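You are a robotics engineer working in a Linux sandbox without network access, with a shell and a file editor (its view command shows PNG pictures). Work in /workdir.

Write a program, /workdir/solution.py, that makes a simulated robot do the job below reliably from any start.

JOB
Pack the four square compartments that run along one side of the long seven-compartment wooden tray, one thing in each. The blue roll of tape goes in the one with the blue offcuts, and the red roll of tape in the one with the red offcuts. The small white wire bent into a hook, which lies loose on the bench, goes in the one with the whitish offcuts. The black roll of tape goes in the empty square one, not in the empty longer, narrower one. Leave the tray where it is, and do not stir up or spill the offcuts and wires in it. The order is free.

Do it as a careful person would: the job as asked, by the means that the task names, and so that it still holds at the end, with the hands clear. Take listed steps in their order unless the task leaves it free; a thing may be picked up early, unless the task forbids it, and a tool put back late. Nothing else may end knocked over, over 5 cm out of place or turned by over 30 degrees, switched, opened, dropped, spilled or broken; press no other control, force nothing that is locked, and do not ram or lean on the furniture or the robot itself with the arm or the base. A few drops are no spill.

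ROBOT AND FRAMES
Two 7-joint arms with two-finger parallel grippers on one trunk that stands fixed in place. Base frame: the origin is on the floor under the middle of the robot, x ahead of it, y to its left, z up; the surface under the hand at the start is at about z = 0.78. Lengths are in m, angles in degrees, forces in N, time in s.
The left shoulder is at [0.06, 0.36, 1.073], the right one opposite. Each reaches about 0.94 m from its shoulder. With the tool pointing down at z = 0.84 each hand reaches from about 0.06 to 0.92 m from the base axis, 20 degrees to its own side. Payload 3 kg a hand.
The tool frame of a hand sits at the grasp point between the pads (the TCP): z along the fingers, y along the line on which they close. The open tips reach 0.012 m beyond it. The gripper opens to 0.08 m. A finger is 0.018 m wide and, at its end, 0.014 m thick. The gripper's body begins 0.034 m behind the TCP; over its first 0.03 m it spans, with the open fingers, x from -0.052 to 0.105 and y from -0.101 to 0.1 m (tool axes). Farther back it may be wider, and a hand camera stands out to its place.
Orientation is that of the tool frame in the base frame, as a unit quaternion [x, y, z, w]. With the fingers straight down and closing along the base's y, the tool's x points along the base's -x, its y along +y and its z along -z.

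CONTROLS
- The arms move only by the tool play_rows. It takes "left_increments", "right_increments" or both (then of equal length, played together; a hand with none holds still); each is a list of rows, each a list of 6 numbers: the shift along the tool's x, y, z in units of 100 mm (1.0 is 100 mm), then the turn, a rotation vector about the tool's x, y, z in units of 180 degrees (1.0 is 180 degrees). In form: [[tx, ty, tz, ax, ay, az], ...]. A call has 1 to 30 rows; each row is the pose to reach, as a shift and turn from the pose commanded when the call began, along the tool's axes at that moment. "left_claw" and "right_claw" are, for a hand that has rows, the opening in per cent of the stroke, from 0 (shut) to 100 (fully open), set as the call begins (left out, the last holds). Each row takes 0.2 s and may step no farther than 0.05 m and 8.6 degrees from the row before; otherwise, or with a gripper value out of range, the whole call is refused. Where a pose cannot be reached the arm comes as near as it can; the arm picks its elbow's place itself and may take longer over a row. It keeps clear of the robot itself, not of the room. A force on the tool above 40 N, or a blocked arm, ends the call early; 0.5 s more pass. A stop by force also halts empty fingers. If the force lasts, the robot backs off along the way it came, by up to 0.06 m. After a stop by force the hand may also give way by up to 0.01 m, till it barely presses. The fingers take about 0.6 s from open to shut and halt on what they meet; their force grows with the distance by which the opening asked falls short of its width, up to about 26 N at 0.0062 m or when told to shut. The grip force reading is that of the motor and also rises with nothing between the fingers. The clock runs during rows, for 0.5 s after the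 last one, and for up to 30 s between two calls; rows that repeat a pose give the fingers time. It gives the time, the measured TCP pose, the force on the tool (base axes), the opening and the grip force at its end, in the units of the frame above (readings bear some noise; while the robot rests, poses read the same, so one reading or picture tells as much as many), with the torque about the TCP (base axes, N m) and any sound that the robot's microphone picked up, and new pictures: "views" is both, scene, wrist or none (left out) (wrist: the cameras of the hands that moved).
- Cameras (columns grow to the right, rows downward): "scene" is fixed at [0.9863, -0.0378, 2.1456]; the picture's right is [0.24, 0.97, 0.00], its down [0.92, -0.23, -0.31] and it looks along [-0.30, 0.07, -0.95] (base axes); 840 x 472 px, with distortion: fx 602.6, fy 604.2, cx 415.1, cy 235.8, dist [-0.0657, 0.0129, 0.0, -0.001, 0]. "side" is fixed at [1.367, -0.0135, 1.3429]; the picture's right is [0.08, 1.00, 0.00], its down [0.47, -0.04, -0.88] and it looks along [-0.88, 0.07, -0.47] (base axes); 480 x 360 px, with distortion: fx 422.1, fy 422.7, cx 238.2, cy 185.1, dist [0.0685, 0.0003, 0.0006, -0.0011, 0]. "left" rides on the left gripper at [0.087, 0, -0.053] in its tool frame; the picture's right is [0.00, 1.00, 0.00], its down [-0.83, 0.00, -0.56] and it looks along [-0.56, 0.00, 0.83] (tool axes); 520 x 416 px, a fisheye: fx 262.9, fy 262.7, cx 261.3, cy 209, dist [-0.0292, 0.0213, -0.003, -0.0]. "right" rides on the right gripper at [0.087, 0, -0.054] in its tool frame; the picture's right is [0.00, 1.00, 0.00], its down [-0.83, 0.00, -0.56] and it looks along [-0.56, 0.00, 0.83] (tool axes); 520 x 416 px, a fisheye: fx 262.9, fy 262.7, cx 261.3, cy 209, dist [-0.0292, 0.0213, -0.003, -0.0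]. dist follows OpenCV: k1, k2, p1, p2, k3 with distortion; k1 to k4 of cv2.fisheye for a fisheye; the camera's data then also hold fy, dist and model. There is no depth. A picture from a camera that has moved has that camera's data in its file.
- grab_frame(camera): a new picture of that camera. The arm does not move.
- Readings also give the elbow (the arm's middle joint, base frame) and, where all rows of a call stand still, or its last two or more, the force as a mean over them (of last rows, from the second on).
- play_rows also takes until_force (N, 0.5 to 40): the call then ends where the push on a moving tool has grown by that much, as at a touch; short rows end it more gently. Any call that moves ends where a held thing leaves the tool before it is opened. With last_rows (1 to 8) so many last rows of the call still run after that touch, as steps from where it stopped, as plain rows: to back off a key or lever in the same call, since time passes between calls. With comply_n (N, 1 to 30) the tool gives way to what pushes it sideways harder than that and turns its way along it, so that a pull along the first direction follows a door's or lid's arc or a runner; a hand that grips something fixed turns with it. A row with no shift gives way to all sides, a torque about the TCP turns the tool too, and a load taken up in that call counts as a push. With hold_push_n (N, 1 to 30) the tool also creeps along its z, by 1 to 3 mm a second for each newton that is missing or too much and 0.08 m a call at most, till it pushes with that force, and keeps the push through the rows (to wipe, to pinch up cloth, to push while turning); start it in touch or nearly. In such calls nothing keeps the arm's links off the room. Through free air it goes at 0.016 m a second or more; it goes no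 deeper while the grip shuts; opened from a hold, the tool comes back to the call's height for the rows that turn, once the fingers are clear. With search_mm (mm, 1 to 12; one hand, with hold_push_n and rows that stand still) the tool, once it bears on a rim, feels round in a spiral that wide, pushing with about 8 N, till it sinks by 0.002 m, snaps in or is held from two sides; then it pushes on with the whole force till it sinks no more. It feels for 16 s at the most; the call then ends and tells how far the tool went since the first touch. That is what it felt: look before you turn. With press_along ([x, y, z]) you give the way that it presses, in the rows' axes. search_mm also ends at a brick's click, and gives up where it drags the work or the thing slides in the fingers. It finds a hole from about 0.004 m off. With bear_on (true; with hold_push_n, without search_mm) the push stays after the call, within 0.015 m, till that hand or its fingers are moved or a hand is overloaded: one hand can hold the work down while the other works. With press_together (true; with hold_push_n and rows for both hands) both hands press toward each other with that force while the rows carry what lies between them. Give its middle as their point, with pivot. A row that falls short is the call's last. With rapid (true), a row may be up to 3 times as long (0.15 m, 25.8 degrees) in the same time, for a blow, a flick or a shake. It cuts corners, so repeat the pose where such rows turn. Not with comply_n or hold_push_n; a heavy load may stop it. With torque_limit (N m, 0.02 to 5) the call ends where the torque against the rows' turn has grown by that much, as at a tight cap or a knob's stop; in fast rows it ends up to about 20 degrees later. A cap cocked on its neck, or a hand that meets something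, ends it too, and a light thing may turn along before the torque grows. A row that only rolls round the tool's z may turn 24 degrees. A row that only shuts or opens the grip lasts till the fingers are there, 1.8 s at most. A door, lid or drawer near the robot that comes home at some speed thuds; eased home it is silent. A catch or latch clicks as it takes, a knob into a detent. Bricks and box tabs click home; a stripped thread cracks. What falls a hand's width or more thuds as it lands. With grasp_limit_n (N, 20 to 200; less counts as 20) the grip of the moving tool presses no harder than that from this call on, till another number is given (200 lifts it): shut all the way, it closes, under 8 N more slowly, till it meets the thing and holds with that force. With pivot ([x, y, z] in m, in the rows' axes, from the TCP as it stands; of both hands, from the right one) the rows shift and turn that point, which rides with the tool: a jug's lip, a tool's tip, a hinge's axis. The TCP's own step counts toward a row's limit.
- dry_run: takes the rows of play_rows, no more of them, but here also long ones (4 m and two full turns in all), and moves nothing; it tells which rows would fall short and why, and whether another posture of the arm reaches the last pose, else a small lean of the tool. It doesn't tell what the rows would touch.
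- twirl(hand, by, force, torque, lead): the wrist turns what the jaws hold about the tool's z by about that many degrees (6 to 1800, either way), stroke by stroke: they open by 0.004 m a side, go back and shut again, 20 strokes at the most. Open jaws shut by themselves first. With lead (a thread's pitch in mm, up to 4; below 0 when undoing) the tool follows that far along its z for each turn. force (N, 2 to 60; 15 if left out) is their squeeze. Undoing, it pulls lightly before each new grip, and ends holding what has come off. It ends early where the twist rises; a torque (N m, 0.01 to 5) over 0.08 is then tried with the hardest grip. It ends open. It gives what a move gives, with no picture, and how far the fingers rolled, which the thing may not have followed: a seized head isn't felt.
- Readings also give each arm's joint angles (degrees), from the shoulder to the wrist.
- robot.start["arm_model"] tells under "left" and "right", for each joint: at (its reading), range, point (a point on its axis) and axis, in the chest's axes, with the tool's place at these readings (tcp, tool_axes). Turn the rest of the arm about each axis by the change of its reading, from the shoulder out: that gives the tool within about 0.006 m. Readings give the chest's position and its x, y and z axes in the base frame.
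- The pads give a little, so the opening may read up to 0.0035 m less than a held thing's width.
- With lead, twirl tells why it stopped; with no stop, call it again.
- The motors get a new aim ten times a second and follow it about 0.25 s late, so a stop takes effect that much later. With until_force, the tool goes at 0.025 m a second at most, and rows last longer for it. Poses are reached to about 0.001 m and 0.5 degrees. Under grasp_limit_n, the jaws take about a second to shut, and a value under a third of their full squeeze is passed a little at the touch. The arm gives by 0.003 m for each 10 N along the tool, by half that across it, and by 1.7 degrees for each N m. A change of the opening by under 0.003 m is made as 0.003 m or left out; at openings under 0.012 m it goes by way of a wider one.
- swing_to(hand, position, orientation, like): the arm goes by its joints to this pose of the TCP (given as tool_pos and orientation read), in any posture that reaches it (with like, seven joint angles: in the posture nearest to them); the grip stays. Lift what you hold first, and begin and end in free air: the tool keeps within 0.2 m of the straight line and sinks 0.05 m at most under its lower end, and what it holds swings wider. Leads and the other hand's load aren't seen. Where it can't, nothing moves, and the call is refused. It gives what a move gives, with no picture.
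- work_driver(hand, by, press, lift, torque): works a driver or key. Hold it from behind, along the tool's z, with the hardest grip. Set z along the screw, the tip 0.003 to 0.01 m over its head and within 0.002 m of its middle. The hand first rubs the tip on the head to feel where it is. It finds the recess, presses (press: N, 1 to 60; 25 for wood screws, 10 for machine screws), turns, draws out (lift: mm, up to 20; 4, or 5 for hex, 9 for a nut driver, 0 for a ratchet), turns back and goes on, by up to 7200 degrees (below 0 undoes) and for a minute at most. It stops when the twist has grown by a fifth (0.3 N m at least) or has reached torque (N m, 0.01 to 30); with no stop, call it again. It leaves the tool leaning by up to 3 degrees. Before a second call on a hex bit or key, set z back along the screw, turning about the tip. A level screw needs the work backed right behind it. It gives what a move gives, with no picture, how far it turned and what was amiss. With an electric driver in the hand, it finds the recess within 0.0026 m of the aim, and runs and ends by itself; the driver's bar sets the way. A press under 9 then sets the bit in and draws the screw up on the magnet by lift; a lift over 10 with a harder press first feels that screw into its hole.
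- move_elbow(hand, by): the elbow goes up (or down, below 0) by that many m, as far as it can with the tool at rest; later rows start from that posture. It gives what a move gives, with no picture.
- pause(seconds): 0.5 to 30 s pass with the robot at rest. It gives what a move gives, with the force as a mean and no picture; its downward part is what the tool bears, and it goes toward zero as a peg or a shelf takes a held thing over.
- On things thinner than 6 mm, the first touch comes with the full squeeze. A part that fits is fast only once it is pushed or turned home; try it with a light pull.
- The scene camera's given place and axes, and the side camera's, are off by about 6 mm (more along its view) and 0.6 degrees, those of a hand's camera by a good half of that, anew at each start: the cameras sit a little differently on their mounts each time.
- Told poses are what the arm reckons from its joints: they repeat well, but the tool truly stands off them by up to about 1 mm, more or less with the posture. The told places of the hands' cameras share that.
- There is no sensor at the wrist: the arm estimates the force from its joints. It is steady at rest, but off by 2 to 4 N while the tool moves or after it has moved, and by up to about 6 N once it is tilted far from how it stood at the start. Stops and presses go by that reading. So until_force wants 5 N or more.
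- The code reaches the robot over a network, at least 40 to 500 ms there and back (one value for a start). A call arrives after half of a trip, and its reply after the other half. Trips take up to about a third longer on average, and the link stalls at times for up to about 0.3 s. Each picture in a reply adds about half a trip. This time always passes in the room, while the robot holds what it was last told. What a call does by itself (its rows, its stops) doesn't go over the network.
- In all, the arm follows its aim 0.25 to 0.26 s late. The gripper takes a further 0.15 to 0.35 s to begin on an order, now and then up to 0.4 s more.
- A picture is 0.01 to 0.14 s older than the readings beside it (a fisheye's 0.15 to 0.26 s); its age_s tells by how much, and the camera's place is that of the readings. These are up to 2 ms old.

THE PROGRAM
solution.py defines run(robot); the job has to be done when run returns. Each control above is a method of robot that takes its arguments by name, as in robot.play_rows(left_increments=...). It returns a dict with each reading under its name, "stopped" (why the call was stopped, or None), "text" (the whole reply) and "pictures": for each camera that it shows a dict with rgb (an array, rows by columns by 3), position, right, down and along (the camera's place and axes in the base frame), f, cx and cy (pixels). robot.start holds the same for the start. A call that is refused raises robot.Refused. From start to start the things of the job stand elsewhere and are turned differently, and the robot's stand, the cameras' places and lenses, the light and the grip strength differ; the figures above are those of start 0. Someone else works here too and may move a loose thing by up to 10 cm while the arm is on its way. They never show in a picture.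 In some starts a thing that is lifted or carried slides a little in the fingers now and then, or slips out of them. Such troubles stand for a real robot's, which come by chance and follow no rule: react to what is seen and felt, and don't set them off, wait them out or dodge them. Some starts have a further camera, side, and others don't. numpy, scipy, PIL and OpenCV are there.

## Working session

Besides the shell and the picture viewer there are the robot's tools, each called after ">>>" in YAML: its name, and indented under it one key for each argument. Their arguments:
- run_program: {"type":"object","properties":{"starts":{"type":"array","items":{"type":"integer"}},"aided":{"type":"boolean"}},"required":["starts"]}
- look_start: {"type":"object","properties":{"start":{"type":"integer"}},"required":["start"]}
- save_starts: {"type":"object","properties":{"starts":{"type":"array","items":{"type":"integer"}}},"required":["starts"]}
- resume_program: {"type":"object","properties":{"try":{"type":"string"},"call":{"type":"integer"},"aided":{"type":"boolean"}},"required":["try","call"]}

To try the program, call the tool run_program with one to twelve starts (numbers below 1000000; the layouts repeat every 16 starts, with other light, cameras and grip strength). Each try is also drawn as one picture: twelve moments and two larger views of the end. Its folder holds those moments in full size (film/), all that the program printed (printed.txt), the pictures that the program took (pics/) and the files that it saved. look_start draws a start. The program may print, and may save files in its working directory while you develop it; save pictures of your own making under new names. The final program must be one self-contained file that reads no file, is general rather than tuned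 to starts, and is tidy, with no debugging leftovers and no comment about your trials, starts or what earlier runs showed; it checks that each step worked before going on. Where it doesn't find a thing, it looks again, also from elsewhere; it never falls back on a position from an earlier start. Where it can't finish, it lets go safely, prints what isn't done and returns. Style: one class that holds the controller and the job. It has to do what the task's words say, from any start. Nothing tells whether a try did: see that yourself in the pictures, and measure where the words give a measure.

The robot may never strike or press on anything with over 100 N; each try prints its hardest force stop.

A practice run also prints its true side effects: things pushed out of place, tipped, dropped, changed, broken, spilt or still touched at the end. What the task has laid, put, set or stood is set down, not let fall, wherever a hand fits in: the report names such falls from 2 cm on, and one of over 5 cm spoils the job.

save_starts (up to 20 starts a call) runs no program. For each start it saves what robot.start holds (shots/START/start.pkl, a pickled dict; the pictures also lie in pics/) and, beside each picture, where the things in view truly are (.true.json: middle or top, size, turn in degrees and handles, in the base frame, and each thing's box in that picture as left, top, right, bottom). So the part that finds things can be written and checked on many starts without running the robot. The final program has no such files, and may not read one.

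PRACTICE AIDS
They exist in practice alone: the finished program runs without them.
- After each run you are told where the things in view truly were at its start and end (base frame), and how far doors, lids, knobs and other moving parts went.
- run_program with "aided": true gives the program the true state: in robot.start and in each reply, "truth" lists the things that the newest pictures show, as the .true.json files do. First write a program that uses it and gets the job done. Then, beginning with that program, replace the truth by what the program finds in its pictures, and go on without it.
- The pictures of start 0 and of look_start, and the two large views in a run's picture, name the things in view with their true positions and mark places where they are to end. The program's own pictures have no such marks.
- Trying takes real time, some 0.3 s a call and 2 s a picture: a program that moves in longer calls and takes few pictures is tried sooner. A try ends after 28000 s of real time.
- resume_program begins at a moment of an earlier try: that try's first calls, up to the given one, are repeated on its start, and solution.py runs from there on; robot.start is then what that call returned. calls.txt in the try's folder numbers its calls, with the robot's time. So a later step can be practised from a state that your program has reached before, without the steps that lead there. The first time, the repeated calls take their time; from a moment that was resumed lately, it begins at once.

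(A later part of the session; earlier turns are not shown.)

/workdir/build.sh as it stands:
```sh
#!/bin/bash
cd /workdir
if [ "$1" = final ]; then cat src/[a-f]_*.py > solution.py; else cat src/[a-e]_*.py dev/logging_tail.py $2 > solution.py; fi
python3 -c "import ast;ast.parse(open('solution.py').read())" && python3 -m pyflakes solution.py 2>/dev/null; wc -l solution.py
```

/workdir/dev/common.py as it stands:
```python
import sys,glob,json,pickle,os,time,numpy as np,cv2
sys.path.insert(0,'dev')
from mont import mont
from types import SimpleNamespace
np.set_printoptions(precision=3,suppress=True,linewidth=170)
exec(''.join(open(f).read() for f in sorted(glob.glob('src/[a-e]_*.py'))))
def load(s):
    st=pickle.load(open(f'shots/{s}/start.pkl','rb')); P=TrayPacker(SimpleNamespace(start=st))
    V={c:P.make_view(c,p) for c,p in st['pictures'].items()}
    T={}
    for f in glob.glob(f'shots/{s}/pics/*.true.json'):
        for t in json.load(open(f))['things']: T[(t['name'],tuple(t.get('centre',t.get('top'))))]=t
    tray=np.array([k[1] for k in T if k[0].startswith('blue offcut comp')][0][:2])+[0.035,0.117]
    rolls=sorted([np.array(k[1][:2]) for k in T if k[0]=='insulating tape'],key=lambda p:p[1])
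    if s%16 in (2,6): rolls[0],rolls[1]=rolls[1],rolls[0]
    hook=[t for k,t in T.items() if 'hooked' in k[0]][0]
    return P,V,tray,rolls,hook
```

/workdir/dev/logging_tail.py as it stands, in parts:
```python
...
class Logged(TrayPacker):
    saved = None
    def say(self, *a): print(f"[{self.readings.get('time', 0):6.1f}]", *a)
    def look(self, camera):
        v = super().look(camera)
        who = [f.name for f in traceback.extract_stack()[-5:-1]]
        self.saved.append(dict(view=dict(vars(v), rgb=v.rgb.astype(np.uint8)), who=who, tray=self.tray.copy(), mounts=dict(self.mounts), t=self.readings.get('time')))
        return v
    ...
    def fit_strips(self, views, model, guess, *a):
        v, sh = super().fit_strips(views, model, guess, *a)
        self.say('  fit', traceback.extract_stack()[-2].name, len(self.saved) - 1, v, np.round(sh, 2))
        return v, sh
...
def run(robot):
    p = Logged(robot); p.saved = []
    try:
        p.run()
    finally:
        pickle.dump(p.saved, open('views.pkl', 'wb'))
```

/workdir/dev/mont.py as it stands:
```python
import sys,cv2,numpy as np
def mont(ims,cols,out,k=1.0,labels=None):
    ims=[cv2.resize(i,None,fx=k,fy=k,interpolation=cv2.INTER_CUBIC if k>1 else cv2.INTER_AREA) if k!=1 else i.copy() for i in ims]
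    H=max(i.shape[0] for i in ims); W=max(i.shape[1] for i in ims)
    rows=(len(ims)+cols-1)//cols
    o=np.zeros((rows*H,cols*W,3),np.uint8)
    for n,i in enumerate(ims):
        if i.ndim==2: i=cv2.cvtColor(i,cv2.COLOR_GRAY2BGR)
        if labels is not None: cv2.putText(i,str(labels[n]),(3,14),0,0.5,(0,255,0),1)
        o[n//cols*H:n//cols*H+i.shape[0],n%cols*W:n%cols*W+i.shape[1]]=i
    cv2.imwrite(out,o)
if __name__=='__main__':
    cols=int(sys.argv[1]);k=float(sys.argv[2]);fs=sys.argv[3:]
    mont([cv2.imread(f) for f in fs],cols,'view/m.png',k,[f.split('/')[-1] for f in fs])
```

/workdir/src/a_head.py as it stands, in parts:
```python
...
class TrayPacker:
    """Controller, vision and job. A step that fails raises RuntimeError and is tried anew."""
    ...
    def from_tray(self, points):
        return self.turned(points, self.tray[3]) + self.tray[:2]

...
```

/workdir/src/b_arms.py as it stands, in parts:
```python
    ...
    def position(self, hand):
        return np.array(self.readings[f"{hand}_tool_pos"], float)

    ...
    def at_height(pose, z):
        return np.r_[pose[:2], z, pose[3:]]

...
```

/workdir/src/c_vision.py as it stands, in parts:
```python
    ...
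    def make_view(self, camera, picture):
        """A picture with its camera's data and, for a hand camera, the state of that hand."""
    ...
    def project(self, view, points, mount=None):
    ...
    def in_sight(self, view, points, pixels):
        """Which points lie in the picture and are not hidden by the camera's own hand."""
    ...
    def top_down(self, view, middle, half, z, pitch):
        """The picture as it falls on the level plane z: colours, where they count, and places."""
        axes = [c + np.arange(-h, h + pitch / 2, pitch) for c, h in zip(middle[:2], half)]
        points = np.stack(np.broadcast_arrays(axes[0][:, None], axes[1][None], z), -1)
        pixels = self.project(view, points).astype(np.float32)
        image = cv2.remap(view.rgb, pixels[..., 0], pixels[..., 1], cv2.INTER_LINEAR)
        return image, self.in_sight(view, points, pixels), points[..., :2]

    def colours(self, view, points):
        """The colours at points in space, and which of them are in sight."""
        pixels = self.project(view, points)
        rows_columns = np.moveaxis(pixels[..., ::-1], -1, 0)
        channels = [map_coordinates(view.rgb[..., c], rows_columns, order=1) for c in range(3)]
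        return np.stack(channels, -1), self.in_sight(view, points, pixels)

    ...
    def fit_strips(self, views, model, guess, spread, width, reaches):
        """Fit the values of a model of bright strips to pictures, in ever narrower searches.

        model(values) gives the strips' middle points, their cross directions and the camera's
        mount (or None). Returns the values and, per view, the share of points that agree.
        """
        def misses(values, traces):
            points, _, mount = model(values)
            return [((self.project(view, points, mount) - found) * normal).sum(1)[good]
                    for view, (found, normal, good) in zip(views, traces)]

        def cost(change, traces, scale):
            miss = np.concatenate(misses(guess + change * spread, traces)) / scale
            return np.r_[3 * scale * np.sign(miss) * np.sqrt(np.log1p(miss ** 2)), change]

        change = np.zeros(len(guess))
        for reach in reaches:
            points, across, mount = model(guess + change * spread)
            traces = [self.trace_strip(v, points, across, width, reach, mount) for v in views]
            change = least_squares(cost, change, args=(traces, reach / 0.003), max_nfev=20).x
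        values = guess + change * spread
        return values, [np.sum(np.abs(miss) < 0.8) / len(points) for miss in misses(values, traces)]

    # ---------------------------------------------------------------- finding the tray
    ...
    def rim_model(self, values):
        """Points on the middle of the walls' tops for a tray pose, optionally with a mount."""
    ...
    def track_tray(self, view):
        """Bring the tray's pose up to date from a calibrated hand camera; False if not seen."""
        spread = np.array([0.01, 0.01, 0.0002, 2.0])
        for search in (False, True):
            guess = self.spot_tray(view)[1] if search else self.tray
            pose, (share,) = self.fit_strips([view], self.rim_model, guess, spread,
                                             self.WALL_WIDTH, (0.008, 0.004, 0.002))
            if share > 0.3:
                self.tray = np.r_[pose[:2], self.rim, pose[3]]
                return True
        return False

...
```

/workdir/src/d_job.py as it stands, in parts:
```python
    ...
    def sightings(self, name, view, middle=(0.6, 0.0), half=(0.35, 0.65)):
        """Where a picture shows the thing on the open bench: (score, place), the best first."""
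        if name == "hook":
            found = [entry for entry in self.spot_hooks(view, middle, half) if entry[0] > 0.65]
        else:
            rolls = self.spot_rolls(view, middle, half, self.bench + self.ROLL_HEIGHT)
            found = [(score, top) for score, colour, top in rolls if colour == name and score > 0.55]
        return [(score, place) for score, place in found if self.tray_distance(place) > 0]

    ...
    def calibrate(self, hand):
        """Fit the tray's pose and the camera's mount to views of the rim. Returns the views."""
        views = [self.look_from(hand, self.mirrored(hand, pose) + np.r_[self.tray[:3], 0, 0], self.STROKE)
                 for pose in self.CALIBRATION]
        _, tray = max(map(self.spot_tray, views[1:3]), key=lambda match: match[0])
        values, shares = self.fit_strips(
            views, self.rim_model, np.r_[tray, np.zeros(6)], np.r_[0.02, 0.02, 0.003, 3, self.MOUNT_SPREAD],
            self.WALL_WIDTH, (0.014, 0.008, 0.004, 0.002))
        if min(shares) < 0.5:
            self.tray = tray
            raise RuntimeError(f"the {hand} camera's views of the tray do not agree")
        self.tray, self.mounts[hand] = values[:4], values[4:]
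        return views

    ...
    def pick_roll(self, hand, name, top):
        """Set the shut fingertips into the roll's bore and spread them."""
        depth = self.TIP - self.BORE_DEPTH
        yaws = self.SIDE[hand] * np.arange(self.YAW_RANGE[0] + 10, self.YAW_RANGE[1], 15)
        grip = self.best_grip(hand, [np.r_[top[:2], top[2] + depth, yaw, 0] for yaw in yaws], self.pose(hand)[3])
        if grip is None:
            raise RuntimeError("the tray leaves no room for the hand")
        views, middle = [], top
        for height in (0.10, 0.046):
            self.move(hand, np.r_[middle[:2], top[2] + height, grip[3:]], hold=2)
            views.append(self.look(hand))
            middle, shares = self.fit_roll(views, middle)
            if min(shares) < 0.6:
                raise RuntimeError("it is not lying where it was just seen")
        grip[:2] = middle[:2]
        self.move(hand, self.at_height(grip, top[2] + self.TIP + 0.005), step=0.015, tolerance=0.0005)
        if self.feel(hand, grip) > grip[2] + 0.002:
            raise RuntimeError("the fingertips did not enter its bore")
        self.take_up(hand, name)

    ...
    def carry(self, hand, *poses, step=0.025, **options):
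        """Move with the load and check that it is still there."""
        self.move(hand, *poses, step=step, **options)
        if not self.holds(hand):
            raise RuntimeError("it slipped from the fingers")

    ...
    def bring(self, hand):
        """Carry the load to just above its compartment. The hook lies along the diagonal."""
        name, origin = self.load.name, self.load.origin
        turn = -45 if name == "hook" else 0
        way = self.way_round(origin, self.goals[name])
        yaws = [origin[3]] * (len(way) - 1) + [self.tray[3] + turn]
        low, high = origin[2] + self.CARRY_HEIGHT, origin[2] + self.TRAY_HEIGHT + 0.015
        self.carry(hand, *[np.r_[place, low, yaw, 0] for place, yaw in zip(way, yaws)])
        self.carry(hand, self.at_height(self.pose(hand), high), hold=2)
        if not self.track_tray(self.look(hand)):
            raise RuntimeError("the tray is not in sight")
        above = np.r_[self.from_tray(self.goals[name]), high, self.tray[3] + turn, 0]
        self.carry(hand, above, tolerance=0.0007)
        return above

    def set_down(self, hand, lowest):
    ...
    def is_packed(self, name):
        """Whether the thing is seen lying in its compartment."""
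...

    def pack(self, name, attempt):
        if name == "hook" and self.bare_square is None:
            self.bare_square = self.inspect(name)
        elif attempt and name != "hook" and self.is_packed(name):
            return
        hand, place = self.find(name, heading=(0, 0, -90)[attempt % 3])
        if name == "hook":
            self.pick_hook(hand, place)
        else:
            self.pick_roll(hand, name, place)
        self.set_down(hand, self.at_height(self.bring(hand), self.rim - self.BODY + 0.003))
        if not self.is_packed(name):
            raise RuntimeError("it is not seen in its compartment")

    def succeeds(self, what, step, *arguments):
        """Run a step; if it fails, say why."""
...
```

```bash
cd /workdir && cat > dev/vw.py <<'EOF'
exec(open('dev/common.py').read())
def views(run):
    out=[]
    for d in pickle.load(open(f'runs/{run}/views.pkl','rb')):
        v=SimpleNamespace(**d['view']); v.rgb=v.rgb.astype(np.float32); d['v']=v; out.append(d)
    return out
def packer(d):
    P=TrayPacker(SimpleNamespace(start={})); P.tray=d['tray'].copy(); P.mounts=d['mounts']; return P
def bgr(v): return cv2.cvtColor(v.rgb.clip(0,255).astype(np.uint8),cv2.COLOR_RGB2BGR)
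if __name__=='__main__' and len(sys.argv)>1 and 'vw.py' in sys.argv[0]:
    D=views(sys.argv[1]); idx=[int(a) for a in sys.argv[4:]]
    if not idx:
        for i,d in enumerate(D): print(i,d['t'],d['v'].camera,'/'.join(d['who'][-3:]))
    else: mont([bgr(D[i]['v']) for i in idx],int(sys.argv[2]),'view/m.png',float(sys.argv[3]),[f"{i} {D[i]['who'][-1]}" for i in idx])
EOF
ls runs/010_start69; grep -v "carry/move" runs/010_start69/printed.txt | cut -c1-170 | sed -n '1,200p' | grep -n -E "fit|sight|===|rake|hook|:" | sed -n 1,75p; python3 dev/vw.py 010_start69 3 0.9 9 14 25 56 28 29
```

```text
calls.txt
film
film.png
pics
printed.txt
solution.py
views.pkl
1:[  30.2]   fit calibrate 5 [ 0.6802 -0.0507  0.8422 -0.0673  0.0011  0.0005  0.0074  0.0002 -0.0016 -0.0027] [0.96 1.   0.93 0.98 0.91 0.9 ]
2:[  30.2] === pack blue 0
3:[  37.8]   fit track_tray 6 [ 0.6801 -0.0496  0.8418  0.0751] [0.53]
4:[  37.8]   sight blue right [(0.93, [0.633, -0.341, 0.799])]
5:[  39.6]   fit fit_roll 7 [ 0.6323 -0.3415  0.7997] [1.]
6:[  41.2]   fit fit_roll 8 [ 0.6325 -0.3413  0.7991] [1. 1.]
9:[  56.9]   fit track_tray 9 [ 0.6796 -0.051   0.8426 -0.0501] [0.35]
11:[  64.8] set_down/feel r [ 0.6449 -0.1672  0.816  -0.3434  0.3434] gap 0.004 F [0.5, 0.5, 1.3] stopped in row 10 (right hand): the force on the tool changed by as much as
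15:[  71.0]   fit track_tray 10 [ 0.68   -0.0501  0.842  -0.0321] [0.93]
16:[  71.0] === pack red 0
17:[  74.0]   fit track_tray 11 [ 0.6801 -0.0501  0.842   0.0727] [0.78]
18:[  74.0]   sight red right [(0.99, [0.479, -0.27, 0.799])]
19:[  75.8]   fit fit_roll 12 [ 0.4784 -0.2704  0.7994] [1.]
20:[  77.5]   fit fit_roll 13 [ 0.4784 -0.2704  0.799 ] [1. 1.]
23:[  91.9]   fit track_tray 14 [ 0.6797 -0.0504  0.8427  0.1251] [0.37]
25:[  99.1] set_down/feel r [ 0.645  -0.0907  0.8221  0.1148  0.1148] gap 0.0038 F [-0.2, -0.2, 0.5] stopped in row 7 (right hand): the force on the tool changed by as much 
29:[ 104.9]   fit track_tray 15 [ 0.6801 -0.0506  0.8422 -0.0434] [1.]
30:[ 104.9] === pack black 0
31:[ 128.2]   fit calibrate 21 [ 0.6801 -0.0508  0.8433 -0.0862 -0.0024 -0.0017 -0.0037 -0.0072 -0.0029 -0.0044] [0.96 1.   0.91 0.93 0.94 0.9 ]
32:[ 136.9]   fit track_tray 22 [ 0.6805 -0.0519  0.8434  0.1322] [0.29]
33:[ 136.9]   fit track_tray 22 [ 0.6805 -0.0519  0.8434  0.1322] [0.29]
34:[ 136.9]   sight black left [(0.99, [0.534, 0.403, 0.8])]
35:[ 139.3]   fit fit_roll 23 [0.5334 0.4036 0.8003] [1.]
36:[ 141.0]   fit fit_roll 24 [0.5333 0.4039 0.8007] [1. 1.]
39:[ 158.7]   fit track_tray 25 [ 0.6797 -0.0504  0.8435 -0.037 ] [0.23]
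40:[ 158.7]   fit track_tray 25 [  0.6116  -0.0556   0.8436 180.0456] [0.23]
41:black roll: the tray is not in sight
47:[ 173.0] === pack hook 0
48:[ 179.5]   fit track_tray 26 [ 0.6798 -0.0503  0.8423 -0.08  ] [0.98]
49:[ 181.9]   fit track_tray 27 [ 0.68   -0.0508  0.8427 -0.0304] [0.8]
50:[ 181.9]   sight hook right [(0.96, [0.565, -0.03, 180.0, 1.0])]
51:[ 186.7] rake_hook/feel r [ 0.5888 -0.0274  0.8011 -0.1129 19.923 ] gap 0.0 F [-0.2, 0.0, 0.9] 
52:[ 189.7] rake_hook/feel r [ 0.5883 -0.0282  0.7945 -0.1129 19.923 ] gap 0.0 F [1.0, -0.4, 1.0] stopped in row 11 (right hand): the force on the tool changed by as much as
53:[ 193.7] rake_hook/feel r [ 0.5076 -0.0283  0.7951 -0.1129 19.923 ] gap 0.0 F [2.5, 0.2, 0.8] 
54:[ 197.2]   sight hook right [(0.94, [0.488, -0.02, 130.0, 1.0])]
55:[ 197.2]   fit fit_hook 28 [  0.4876  -0.0199 132.3807] [1.]
56:[ 199.2]   sight hook right [(0.96, [0.487, -0.02, 130.0, 1.0])]
57:[ 199.2]   fit fit_hook 29 [  0.4874  -0.0199 133.9652] [1.]
58:[ 202.6] pick_hook/feel r [ 0.4832 -0.0119  0.7985  4.2421 -0.1103] gap 0.014 F [1.6, 1.1, 0.4] 
59:[ 205.4] pick_hook/feel r [ 0.483  -0.0118  0.7925  4.2421 -0.1103] gap 0.014 F [2.0, 1.5, 0.3] stopped in row 11 (right hand): the force on the tool changed by as much a
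61:[ 211.7]   fit track_tray 30 [ 0.68   -0.0504  0.8429 -0.0217] [0.3]
67:[ 227.0]   fit track_tray 31 [ 0.6797 -0.0506  0.8423 -0.0552] [0.97]
68:[ 227.0] === pack black 1
69:[ 235.0]   fit track_tray 32 [ 0.6801 -0.0507  0.8434 -0.0733] [0.95]
70:[ 238.8]   fit track_tray 33 [ 0.6794 -0.0511  0.8434  0.0163] [0.34]
71:[ 238.8]   sight black left [(0.99, [0.533, 0.404, 0.8])]
72:[ 240.6]   fit fit_roll 34 [0.5333 0.4037 0.8   ] [1.]
73:[ 242.3]   fit fit_roll 35 [0.5333 0.4038 0.8   ] [1. 1.]
76:[ 259.9]   fit track_tray 36 [ 0.6794 -0.0502  0.8435  0.062 ] [0.23]
77:[ 259.9]   fit track_tray 36 [  0.6122  -0.056    0.8431 179.9794] [0.25]
78:black roll: the tray is not in sight
84:[ 274.2] === pack black 2
85:[ 277.9]   fit track_tray 37 [ 0.6801 -0.0507  0.8432 -0.1058] [0.94]
86:[ 282.2]   fit track_tray 38 [ 0.6801 -0.0507  0.8433 -0.1058] [0.]
87:[ 282.2]   fit track_tray 38 [  0.9515   0.1906   0.8433 260.6306] [0.06]
88:[ 282.2]   sight black left [(0.99, [0.534, 0.404, 0.8])]
89:[ 284.6]   fit fit_roll 39 [0.5334 0.4053 0.8005] [1.]
90:[ 286.3]   fit fit_roll 40 [0.5333 0.4052 0.8001] [1. 1.]
93:[ 303.2]   fit track_tray 41 [ 0.6798 -0.0505  0.8435  0.0271] [0.2]
94:[ 303.2]   fit track_tray 41 [  0.6122  -0.0558   0.8435 179.8982] [0.2]
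95:black roll: the tray is not in sight
101:[ 317.5] === pack black 3
102:[ 321.6]   fit track_tray 42 [ 0.6801 -0.0507  0.8433 -0.0648] [0.94]
103:[ 325.4]   fit track_tray 43 [ 0.68   -0.0515  0.8434  0.0564] [0.32]
104:[ 325.4]   sight black left [(0.99, [0.534, 0.405, 0.8])]
105:[ 327.2]   fit fit_roll 44 [0.5334 0.4051 0.8004] [1.]
106:[ 328.9]   fit fit_roll 45 [0.5336 0.4053 0.7996] [1. 1.]
109:[ 344.8]   fit track_tray 46 [ 0.6798 -0.0504  0.8436  0.1341] [0.22]
110:[ 344.8]   fit track_tray 46 [  0.6131  -0.0569   0.8429 180.0687] [0.22]
111:black roll: the tray is not in sight
117:[ 359.4] === pack black 4
118:[ 363.1]   fit track_tray 47 [ 0.6802 -0.0505  0.8433 -0.0643] [0.94]
119:[ 366.9]   fit track_tray 48 [ 0.6801 -0.0514  0.8433  0.1457] [0.23]
120:[ 366.9]   fit track_tray 48 [ 0.6801 -0.0514  0.8433  0.15  ] [0.23]
121:[ 366.9]   sight black left [(0.99, [0.533, 0.405, 0.8])]
```

View /workdir/view/m.png

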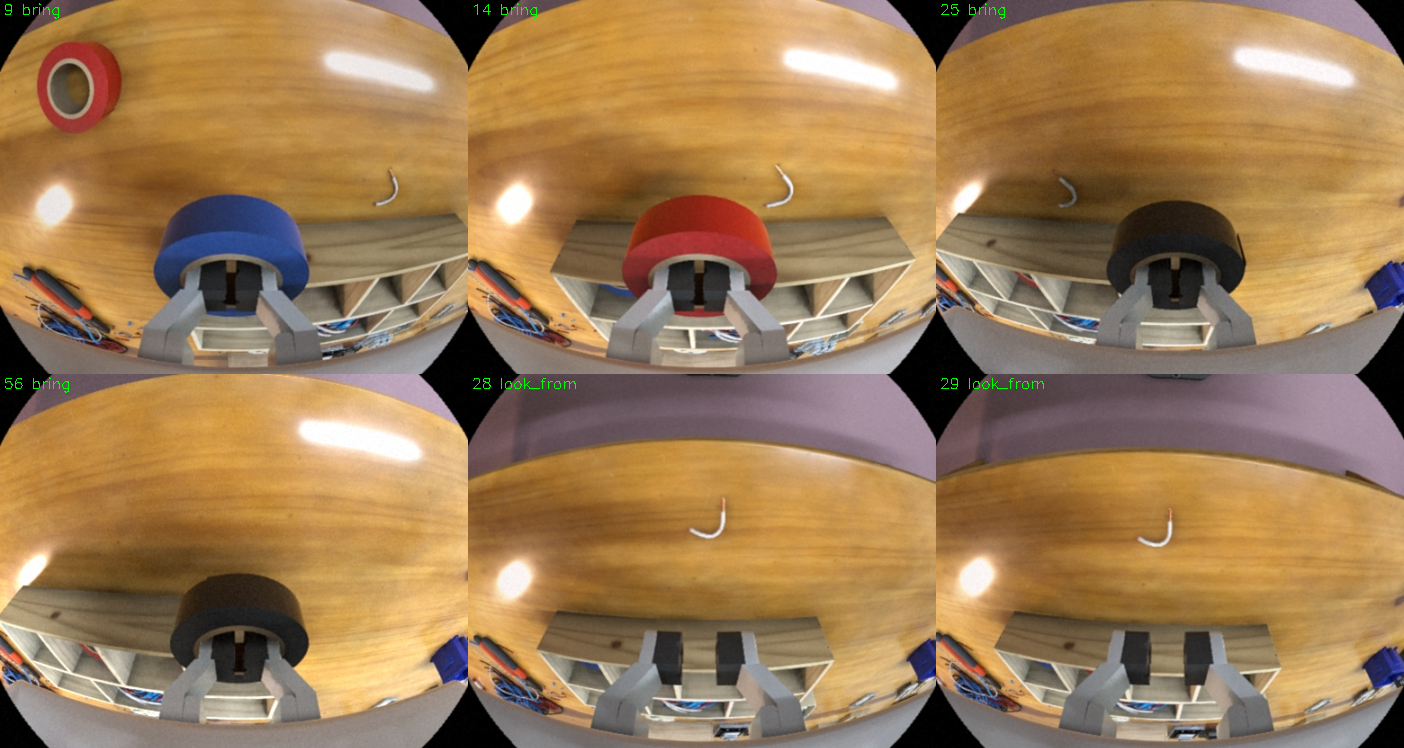

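```bash
cd /workdir && cat > dev/t_over.py <<'EOF'
exec(open('dev/common.py').read())
S=[d for d in pickle.load(open('runs/004_start0/snaps.pkl','rb')) if d['cam']]
P,V,tray,rolls,hook=load(0); X=np.load('dev/cal004.npy'); P.mounts={'right':X[4:10],'left':X[14:20]}
ims=[]
for d in S:
    if 'over' not in d['tag']: continue
    P.readings.update(d['state']); v=P.make_view(d['cam'],d['pic']); ims.append(cv2.cvtColor(d['pic']['rgb'],cv2.COLOR_RGB2BGR))
    for off in ((0,0),(0.003,0.003),(0,0.03),(0,0.077),(0,-0.077),(0.03,0),(0.078,0)):
        g=np.array([0.73+off[0],off[1],0.8422,0])
        pose,sh=P.fit_strips([v],P.rim_model,g,np.array([0.01,0.01,0.0002,2]),P.WALL_WIDTH,(0.008,0.004,0.002))
        pts=P.rim_model(pose)[0]; print(d['tag'],off,pose,np.round(sh,2),'visible',P.colours(v,pts)[1].mean().round(2))
mont(ims,4,'view/m.png',0.8)
exec(open('dev/vw.py').read())
ims=[]
for run in ('010_start64','010_start69'):
    for d in views(run):
        if 'inspect' in d['who']:
            P=packer(d); im,_,_=P.top_down(d['v'],P.from_tray([-0.035,0]),(0.05,0.165),0.80,0.0005); ims.append(cv2.cvtColor(im.astype(np.uint8),cv2.COLOR_RGB2BGR))
mont(ims[:10],2,'view/m2.png',1)
EOF
python3 dev/t_over.py
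```

```text
held_over (0, 0) [ 0.73  -0.     0.843  0.056] [0.64] visible 0.7
held_over (0.003, 0.003) [ 0.73  -0.     0.843  0.056] [0.64] visible 0.7
held_over (0, 0.03) [0.73  0.027 0.843 0.043] [0.41] visible 0.63
held_over (0, 0.077) [0.73  0.077 0.843 0.098] [0.41] visible 0.59
held_over (0, -0.077) [ 0.73  -0.078  0.843  0.042] [0.4] visible 0.81
held_over (0.03, 0) [ 0.752 -0.     0.843 -0.077] [0.2] visible 0.72
held_over (0.078, 0) [0.808 0.004 0.842 0.25 ] [0.16] visible 0.47
held_over (0, 0) [ 0.73  -0.     0.843  0.137] [0.73] visible 0.8
held_over (0.003, 0.003) [ 0.73  -0.     0.843  0.137] [0.73] visible 0.8
held_over (0, 0.03) [0.73  0.035 0.842 0.125] [0.39] visible 0.75
held_over (0, 0.077) [0.73  0.078 0.842 0.081] [0.4] visible 0.69
held_over (0, -0.077) [ 0.73  -0.078  0.843  0.144] [0.36] visible 0.82
held_over (0.03, 0) [ 0.757 -0.     0.843  0.162] [0.26] visible 0.8
held_over (0.078, 0) [0.807 0.    0.842 0.221] [0.23] visible 0.52
held_over (0, 0) [ 0.729 -0.     0.843  0.045] [0.58] visible 0.67
held_over (0.003, 0.003) [ 0.729 -0.     0.843  0.045] [0.58] visible 0.67
held_over (0, 0.03) [0.729 0.022 0.843 0.055] [0.38] visible 0.71
held_over (0, 0.077) [0.729 0.077 0.843 0.006] [0.34] visible 0.79
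held_over (0, -0.077) [ 0.73  -0.081  0.843  0.154] [0.37] visible 0.54
held_over (0.03, 0) [ 0.761 -0.001  0.842 -0.792] [0.15] visible 0.68
held_over (0.078, 0) [ 0.808 -0.009  0.841 -0.06 ] [0.29] visible 0.61
hook_over (0, 0) [ 0.729 -0.     0.842  0.074] [0.78] visible 0.8
hook_over (0.003, 0.003) [ 0.729 -0.     0.842  0.074] [0.78] visible 0.8
hook_over (0, 0.03) [0.729 0.034 0.843 0.07 ] [0.46] visible 0.84
hook_over (0, 0.077) [0.729 0.077 0.842 0.058] [0.41] visible 0.78
hook_over (0, -0.077) [ 0.729 -0.077  0.843  0.112] [0.37] visible 0.66
hook_over (0.03, 0) [ 0.754 -0.     0.842 -0.167] [0.27] visible 0.8
hook_over (0.078, 0) [ 0.806 -0.     0.842  0.123] [0.3] visible 0.67
```

View /workdir/view/m2.png

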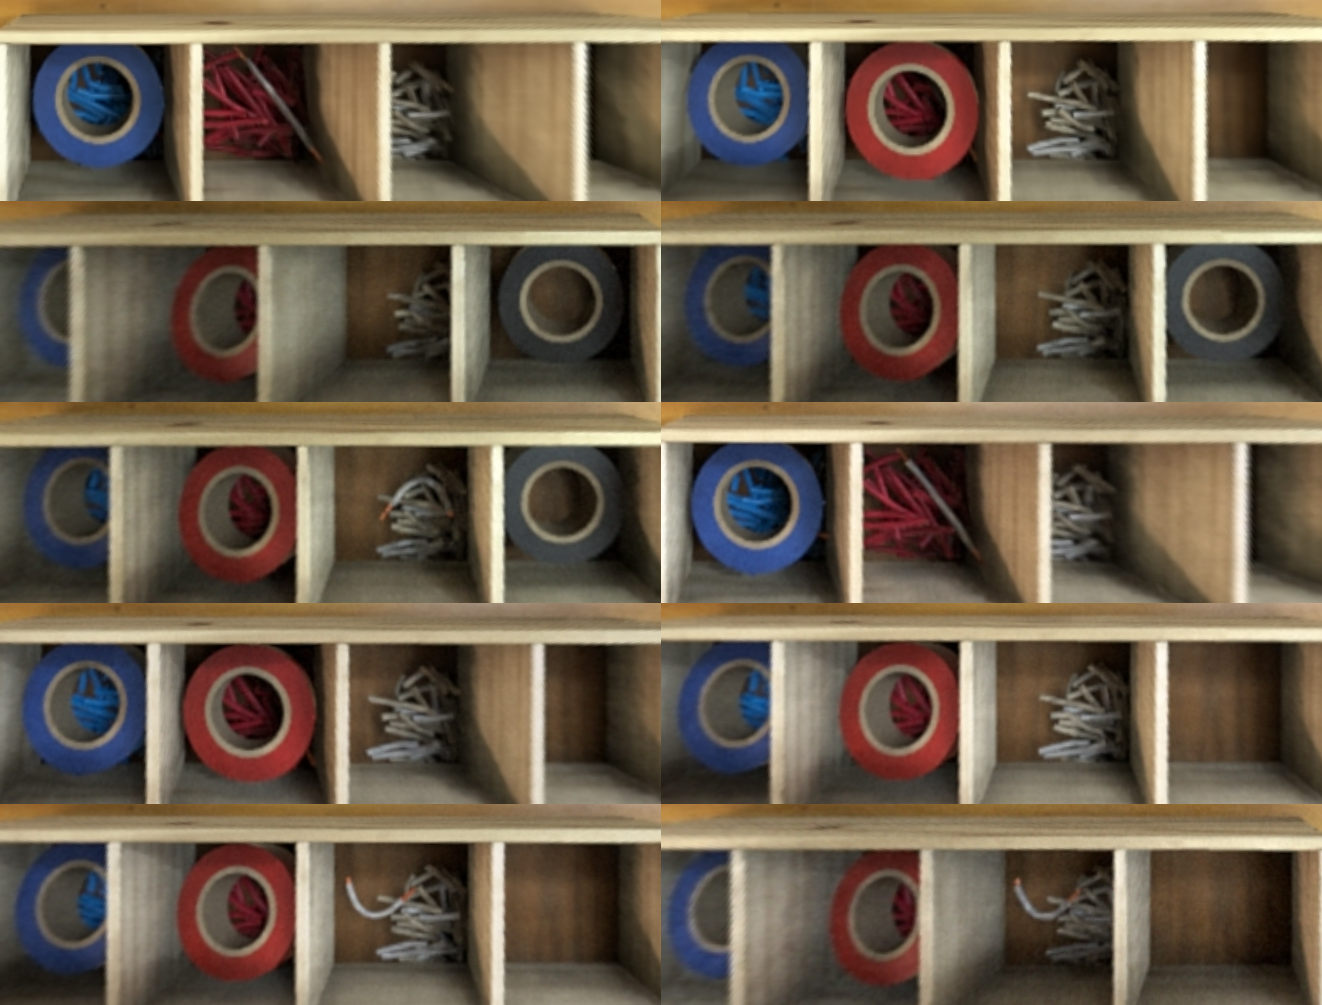

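```bash
cd /workdir && python3 - <<'EOF'
s=open('src/c_vision.py').read()
s=s.replace('''        mount (or None). Returns the values and, per view, the share of points that agree.
''','''        mount (or None). Returns the values and, per view, the share of points in sight that agree.
''')
s=s.replace('''        return values, [np.sum(np.abs(miss) < 0.8) / len(points) for miss in misses(values, traces)]
''','''        seen = [self.in_sight(view, points, self.project(view, points, mount)).sum() for view in views]
        return values, [np.sum(np.abs(miss) < 0.8) / max(count, len(points) / 2)
                        for miss, count in zip(misses(values, traces), seen)]
''')
s=s.replace("            if share > 0.3:\n","            if share > 0.75:\n")
s+='''
    def added_white(self, before, after, place):
        """The area on a compartment's floor that has turned whiter between two views, in mm2."""
        levels = []
        for view in (before, after):
            image = self.top_down(view, place, self.SQUARE_HALF - 0.003, self.bench + 0.01, 0.0005)[0]
            level = np.log(cv2.GaussianBlur(image[..., 2], (0, 0), 1.2) + 15)
            levels.append(level - np.median(level))
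        return np.sum(levels[1] - cv2.dilate(levels[0], np.ones((3, 3))) > 0.25) / 4
'''
open('src/c_vision.py','w').write(s)
s=open('src/d_job.py').read()
old=s[s.index("        self.carry(hand, self.at_height(self.pose(hand), high), hold=2)"):s.index("        return above\n")]
s=s.replace(old,'''        self.carry(hand, self.at_height(self.pose(hand), high))
        for _ in range(2):
            above = np.r_[self.from_tray(self.goals[name]), high, self.tray[3] + turn, 0]
            self.carry(hand, above, hold=2)
            if not self.track_tray(self.look(hand)):
                raise RuntimeError("the tray is not in sight")
            if np.linalg.norm(self.from_tray(self.goals[name]) - above[:2]) < 0.003:
                break
        above[:2] = self.from_tray(self.goals[name])
        if np.linalg.norm(self.position(hand) - above[:3]) > 0.001:
            self.carry(hand, above)
''')
s=s.replace("        if min(shares) < 0.5:","        if min(shares) < 0.7:")
s=s.replace("            if min(shares) < 0.6:","            if min(shares) < 0.7:")
s=s.replace("""        if name == "hook":
            return True
""","""        if name == "hook":
            return self.added_white(self.bare_square, view, goal) > 8
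""")
s=s.replace("""elif attempt and name != "hook" and self.is_packed(name):""","""elif attempt and self.is_packed(name):""")
open('src/d_job.py','w').write(s)
s=open('dev/logging_tail.py').read()
s=s.replace("    def pack(self","""    def added_white(self, *a):
        r = super().added_white(*a); self.say('  added white', r); return r
    def pack(self""")
open('dev/logging_tail.py','w').write(s)
EOF
cat > dev/t_white.py <<'EOF'
exec(open('dev/vw.py').read())
for run,pairs in (('010_start64',[(27,31,2),(31,27,2)]),('010_start69',[(26,31,2),(31,26,2),(32,37,3),(37,42,3),(32,42,2),(37,47,2),(47,52,2)])):
    D=views(run)
    for a,b,q in pairs:
        P=packer(D[b]); print(run,a,b,P.added_white(D[a]['v'],D[b]['v'],P.from_tray(P.SQUARES[q])))
EOF
python3 dev/t_white.py; ./build.sh dev
```

```text
010_start64 27 31 188.0
010_start64 31 27 55.0
010_start69 26 31 189.75
010_start69 31 26 10.75
010_start69 32 37 0.0
010_start69 37 42 0.0
010_start69 32 42 72.0
010_start69 37 47 20.5
010_start69 47 52 14.25
907 solution.py
```

```bash
cd /workdir && sed -i 's/view, goal) > 8$/view, goal) > 60/' src/d_job.py && python3 - <<'EOF'
s=open('/workdir/dev/logging_tail.py').read()
# keep the tail of the printout short: the log goes to a file
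s=s.replace("def say(self, *a): print(f\"[{self.readings.get('time', 0):6.1f}]\", *a)","def say(self, *a): print(f\"[{self.readings.get('time', 0):6.1f}]\", *a, file=self.log, flush=True)")
s=s.replace("p = Logged(robot); p.saved = []","p = Logged(robot); p.saved = []; p.log = open('log.txt', 'w')")
s=s.replace("    def pack(self","""    def succeeds(self, what, *a):
        r = super().succeeds(what, *a)
        if not r: self.say('!!! FAILED', what)
        return r
    def pack(self""")
open('/workdir/dev/logging_tail.py','w').write(s)
EOF
./build.sh dev
```

```text
911 solution.py
```

>>> run_program:
  starts: [67,70,76,78,79,85]

```text
start 67: the program ran to its end; ended at 265 s after 134 calls; force stops 0; side effects: none; picture: runs/011_start67/film.png
truly, at the start (base frame, m): insulating tape middle [0.746, 0.243, 0.789], turned -141.0 degrees; empty square compartment top [0.745, 0.065, 0.784], turned 0.0 degrees; hooked white wire middle [0.65, 0.036, 0.782], turned -179.0 degrees; white offcut compartment top [0.745, -0.015, 0.784], turned 0.0 degrees; insulating tape middle [0.575, -0.137, 0.789], turned 160.0 degrees; red offcut compartment top [0.745, -0.091, 0.784], turned 0.0 degrees; insulating tape middle [0.639, -0.272, 0.789], turned 137.0 degrees; blue offcut compartment top [0.745, -0.167, 0.784], turned 0.0 degrees; blue insulation offcut middle [0.723, -0.168, 0.788], turned 144.0 degrees; blue insulation offcut middle [0.748, -0.164, 0.79], turned 95.0 degrees; short blue wire middle [0.756, -0.162, 0.793], turned 74.0 degrees; red insulation offcut middle [0.731, -0.109, 0.788], turned 122.0 degrees; red insulation offcut middle [0.754, -0.107, 0.791], turned 96.0 degrees; red insulation offcut middle [0.732, -0.095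, 0.787], turned 53.0 degrees; red insulation offcut middle [0.747, -0.098, 0.792], turned 60.0 degrees; red insulation offcut middle [0.758, -0.105, 0.793], turned 96.0 degrees
truly, at the end (base frame, m): insulating tape middle [0.744, 0.065, 0.793], turned -143.0 degrees; empty square compartment top [0.745, 0.065, 0.784], turned 0.0 degrees; hooked white wire middle [0.746, -0.026, 0.789], turned 85.0 degrees; white offcut compartment top [0.745, -0.015, 0.784], turned 0.0 degrees; insulating tape middle [0.746, -0.09, 0.805], turned 153.0 degrees; red offcut compartment top [0.745, -0.091, 0.784], turned 0.0 degrees; insulating tape middle [0.742, -0.167, 0.802], turned -46.0 degrees; blue offcut compartment top [0.745, -0.167, 0.784], turned 0.0 degrees
blue roll: it is not lying where it was just seen
All four are packed.

start 70: the program ran to its end; ended at 226 s after 132 calls; force stops 0; side effects: none; picture: runs/011_start70/film.png
truly, at the start (base frame, m): insulating tape middle [0.66, 0.208, 0.789], turned -85.0 degrees; empty square compartment top [0.695, 0.115, 0.784], turned 0.0 degrees; hooked white wire middle [0.617, 0.119, 0.782], turned 107.0 degrees; white offcut compartment top [0.695, 0.036, 0.784], turned 0.0 degrees; insulating tape middle [0.734, -0.262, 0.789], turned -145.0 degrees; red offcut compartment top [0.695, -0.041, 0.784], turned 0.0 degrees; insulating tape middle [0.565, -0.19, 0.789], turned -15.0 degrees; blue offcut compartment top [0.695, -0.117, 0.784], turned 0.0 degrees; blue insulation offcut middle [0.698, -0.145, 0.786], turned 17.0 degrees; blue insulation offcut middle [0.705, -0.149, 0.786], turned 15.0 degrees; blue insulation offcut middle [0.68, -0.112, 0.786], turned -6.0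 degrees; short blue wire middle [0.706, -0.112, 0.793], turned 74.0 degrees; blue insulation offcut middle [0.698, -0.113, 0.79], turned 95.0 degrees; blue insulation offcut middle [0.689, -0.098, 0.788], turned 50.0 degrees; red insulation offcut middle [0.681, -0.059, 0.788], turned 122.0 degrees; red insulation offcut middle [0.704, -0.056, 0.791], turned 96.0 degrees
truly, at the end (base frame, m): insulating tape middle [0.694, 0.116, 0.793], turned -37.0 degrees; empty square compartment top [0.695, 0.115, 0.784], turned 0.0 degrees; hooked white wire middle [0.697, 0.024, 0.789], turned 84.0 degrees; white offcut compartment top [0.695, 0.036, 0.784], turned 0.0 degrees; insulating tape middle [0.695, -0.039, 0.805], turned 146.0 degrees; red offcut compartment top [0.695, -0.041, 0.784], turned 0.0 degrees; insulating tape middle [0.693, -0.116, 0.802], turned -20.0 degrees; blue offcut compartment top [0.695, -0.117, 0.784], turned 0.0 degrees
blue roll: it is not lying where it was just seen
All four are packed.

start 76: the program ran to its end; ended at 217 s after 126 calls; force stops 0; side effects: none; picture: runs/011_start76/film.png
truly, at the start (base frame, m): insulating tape middle [0.518, 0.34, 0.789], turned 48.0 degrees; empty square compartment top [0.645, 0.115, 0.784], turned 0.0 degrees; hooked white wire middle [0.556, -0.029, 0.782], turned 40.0 degrees; white offcut compartment top [0.645, 0.036, 0.784], turned 0.0 degrees; insulating tape middle [0.474, -0.151, 0.789], turned -20.0 degrees; red offcut compartment top [0.645, -0.041, 0.784], turned 0.0 degrees; insulating tape middle [0.619, -0.294, 0.789], turned -168.0 degrees; blue offcut compartment top [0.645, -0.117, 0.784], turned 0.0 degrees; white insulation offcut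 middle [0.635, 0.056, 0.789], turned 45.0 degrees; short red wire middle [0.745, -0.366, 0.782], turned -116.0 degrees; white insulation offcut middle [0.654, 0.064, 0.789], turned -175.0 degrees; white insulation offcut middle [0.657, 0.07, 0.786], turned -2.0 degrees; white insulation offcut middle [0.655, 0.055, 0.791], turned 94.0 degrees; white insulation offcut middle [0.658, 0.045, 0.792], turned 59.0 degrees; short blue wire middle [0.695, 0.033, 0.82], turned 99.0 degrees; white insulation offcut middle [0.649, 0.04, 0.789], turned 79.0 degrees
truly, at the end (base frame, m): insulating tape middle [0.643, 0.115, 0.793], turned 48.0 degrees; empty square compartment top [0.645, 0.115, 0.784], turned 0.0 degrees; hooked white wire middle [0.661, 0.034, 0.789], turned 23.0 degrees; white offcut compartment top [0.645, 0.036, 0.784], turned 0.0 degrees; insulating tape middle [0.645, -0.039, 0.805], turned -28.0 degrees; red offcut compartment top [0.645, -0.041, 0.784], turned 0.0 degrees; insulating tape middle [0.641, -0.116, 0.801], turned -172.0 degrees; blue offcut compartment top [0.645, -0.117, 0.784], turned 0.0 degrees; tall blue housing middle [0.765, 0.535, 0.812], turned -104.0 degrees
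All four are packed.

start 78: the program ran to its end; ended at 206 s after 126 calls; force stops 0; side effects: none; picture: runs/011_start78/film.png
truly, at the start (base frame, m): insulating tape middle [0.552, 0.362, 0.789], turned 20.0 degrees; empty square compartment top [0.695, 0.115, 0.784], turned 0.0 degrees; hooked white wire middle [0.595, 0.139, 0.782], turned 72.0 degrees; white offcut compartment top [0.695, 0.036, 0.784], turned 0.0 degrees; insulating tape middle [0.541, -0.2, 0.789], turned 107.0 degrees; red offcut compartment top [0.695, -0.041, 0.784], turned 0.0 degrees; insulating tape middle [0.696, -0.377, 0.789], turned 40.0 degrees; blue offcut compartment top [0.695, -0.117, 0.784], turned 0.0 degrees; blue insulation offcut middle [0.673, -0.118, 0.788], turned 144.0 degrees; blue insulation offcut middle [0.676, -0.123, 0.786], turned 36.0 degrees; blue insulation offcut middle [0.68, -0.112, 0.786], turned -6.0 degrees; blue insulation offcut middle [0.698, -0.145, 0.786], turned 17.0 degrees; blue insulation offcut middle [0.705, -0.149, 0.786], turned 15.0 degrees; blue insulation offcut middle [0.698, -0.113, 0.79], turned 95.0 degrees; short blue wire middle [0.706, -0.112, 0.793], turned 74.0 degrees; blue insulation offcut middle [0.689, -0.098, 0.788], turned 50.0 degrees
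truly, at the end (base frame, m): insulating tape middle [0.696, 0.116, 0.793], turned 24.0 degrees; empty square compartment top [0.695, 0.115, 0.784], turned 0.0 degrees; hooked white wire middle [0.711, 0.032, 0.789], turned 20.0 degrees; white offcut compartment top [0.695, 0.036, 0.784], turned 0.0 degrees; insulating tape middle [0.696, -0.039, 0.805], turned 106.0 degrees; red offcut compartment top [0.695, -0.041, 0.784], turned 0.0 degrees; insulating tape middle [0.692, -0.117, 0.8], turned 36.0 degrees; blue offcut compartment top [0.695, -0.117, 0.784], turned 0.0 degrees
truly, parts that move: pliers handle turns from 0 (shut) to 30 (open) degrees: 0 at the start, 0 to 0 on the way, 0 at the end
black roll: it is not lying where it was just seen
All four are packed.

start 79: the program ran to its end; ended at 221 s after 132 calls; force stops 0; side effects: none; picture: runs/011_start79/film.png
truly, at the start (base frame, m): insulating tape middle [0.697, 0.257, 0.789], turned -128.0 degrees; empty square compartment top [0.695, 0.115, 0.784], turned 0.0 degrees; hooked white wire middle [0.604, 0.087, 0.782], turned 4.0 degrees; white offcut compartment top [0.695, 0.036, 0.784], turned 0.0 degrees; insulating tape middle [0.593, -0.153, 0.789], turned -54.0 degrees; red offcut compartment top [0.695, -0.041, 0.784], turned 0.0 degrees; insulating tape middle [0.584, -0.317, 0.789], turned 170.0 degrees; blue offcut compartment top [0.695, -0.117, 0.784], turned 0.0 degrees; short blue wire middle [0.706, -0.112, 0.793], turned 74.0 degrees; blue insulation offcut middle [0.698, -0.113, 0.79], turned 95.0 degrees; blue insulation offcut middle [0.68, -0.112, 0.786], turned -6.0 degrees; short red wire middle [0.795, -0.366, 0.782], turned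 -116.0 degrees; red insulation offcut middle [0.681, -0.059, 0.788], turned 122.0 degrees; red insulation offcut middle [0.704, -0.056, 0.791], turned 96.0 degrees; red insulation offcut middle [0.708, -0.054, 0.793], turned 96.0 degrees; white insulation offcut middle [0.699, 0.04, 0.789], turned 79.0 degrees
truly, at the end (base frame, m): insulating tape middle [0.694, 0.116, 0.793], turned -53.0 degrees; empty square compartment top [0.695, 0.115, 0.784], turned 0.0 degrees; hooked white wire middle [0.712, 0.035, 0.789], turned 23.0 degrees; white offcut compartment top [0.695, 0.036, 0.784], turned 0.0 degrees; insulating tape middle [0.695, -0.04, 0.805], turned -63.0 degrees; red offcut compartment top [0.695, -0.041, 0.784], turned 0.0 degrees; insulating tape middle [0.692, -0.115, 0.801], turned 164.0 degrees; blue offcut compartment top [0.695, -0.117, 0.784], turned 0.0 degrees
truly, parts that move: pliers handle turns from 0 (shut) to 30 (open) degrees: 0 at the start, 0 to 0 on the way, 0 at the end
black roll: it is not lying where it was just seen
All four are packed.

start 85: the program ran to its end; ended at 225 s after 127 calls; force stops 0; side effects: none; picture: runs/011_start85/film.png
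truly, at the start (base frame, m): insulating tape middle [0.534, 0.404, 0.789], turned -160.0 degrees; empty square compartment top [0.645, 0.065, 0.784], turned 0.0 degrees; hooked white wire middle [0.566, -0.028, 0.782], turned 174.0 degrees; white offcut compartment top [0.645, -0.015, 0.784], turned 0.0 degrees; insulating tape middle [0.479, -0.27, 0.789], turned 135.0 degrees; red offcut compartment top [0.645, -0.091, 0.784], turned 0.0 degrees; insulating tape middle [0.633, -0.341, 0.789], turned 84.0 degrees; blue offcut compartment top [0.645, -0.167, 0.784], turned 0.0 degrees; short blue wire middle [0.656, -0.162, 0.793], turned 74.0 degrees; blue insulation offcut middle [0.655, -0.199, 0.786], turned 15.0 degrees; red insulation offcut middle [0.631, -0.109, 0.788], turned 122.0 degrees; red insulation offcut middle [0.647, -0.098, 0.792], turned 60.0 degrees; red insulation offcut middle [0.654, -0.107, 0.791], turned 96.0 degrees; red insulation offcut middle [0.658, -0.105, 0.793], turned 96.0 degrees; red insulation offcut middle [0.632, -0.095, 0.787], turned 53.0 degrees; short white wire middle [0.647, -0.074, 0.795], turned 34.0 degrees
truly, at the end (base frame, m): insulating tape middle [0.644, 0.065, 0.793], turned -157.0 degrees; empty square compartment top [0.645, 0.065, 0.784], turned 0.0 degrees; hooked white wire middle [0.646, -0.023, 0.79], turned 87.0 degrees; white offcut compartment top [0.645, -0.015, 0.784], turned 0.0 degrees; insulating tape middle [0.645, -0.089, 0.805], turned 134.0 degrees; red offcut compartment top [0.645, -0.091, 0.784], turned 0.0 degrees; insulating tape middle [0.641, -0.166, 0.801], turned 83.0 degrees; blue offcut compartment top [0.645, -0.167, 0.784], turned 0.0 degrees; tall blue housing middle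 [0.765, 0.485, 0.812], turned -104.0 degrees; short red wire middle [0.745, -0.416, 0.782], turned -116.0 degrees
truly, parts that move: pliers handle turns from 0 (shut) to 30 (open) degrees: 0 at the start, 0 to 0 on the way, 0 at the end; tester power switch turns from -7 (shut) to 7 (open) degrees: -7 at the start, -7 to -7 on the way, -7 at the end
All four are packed.
```

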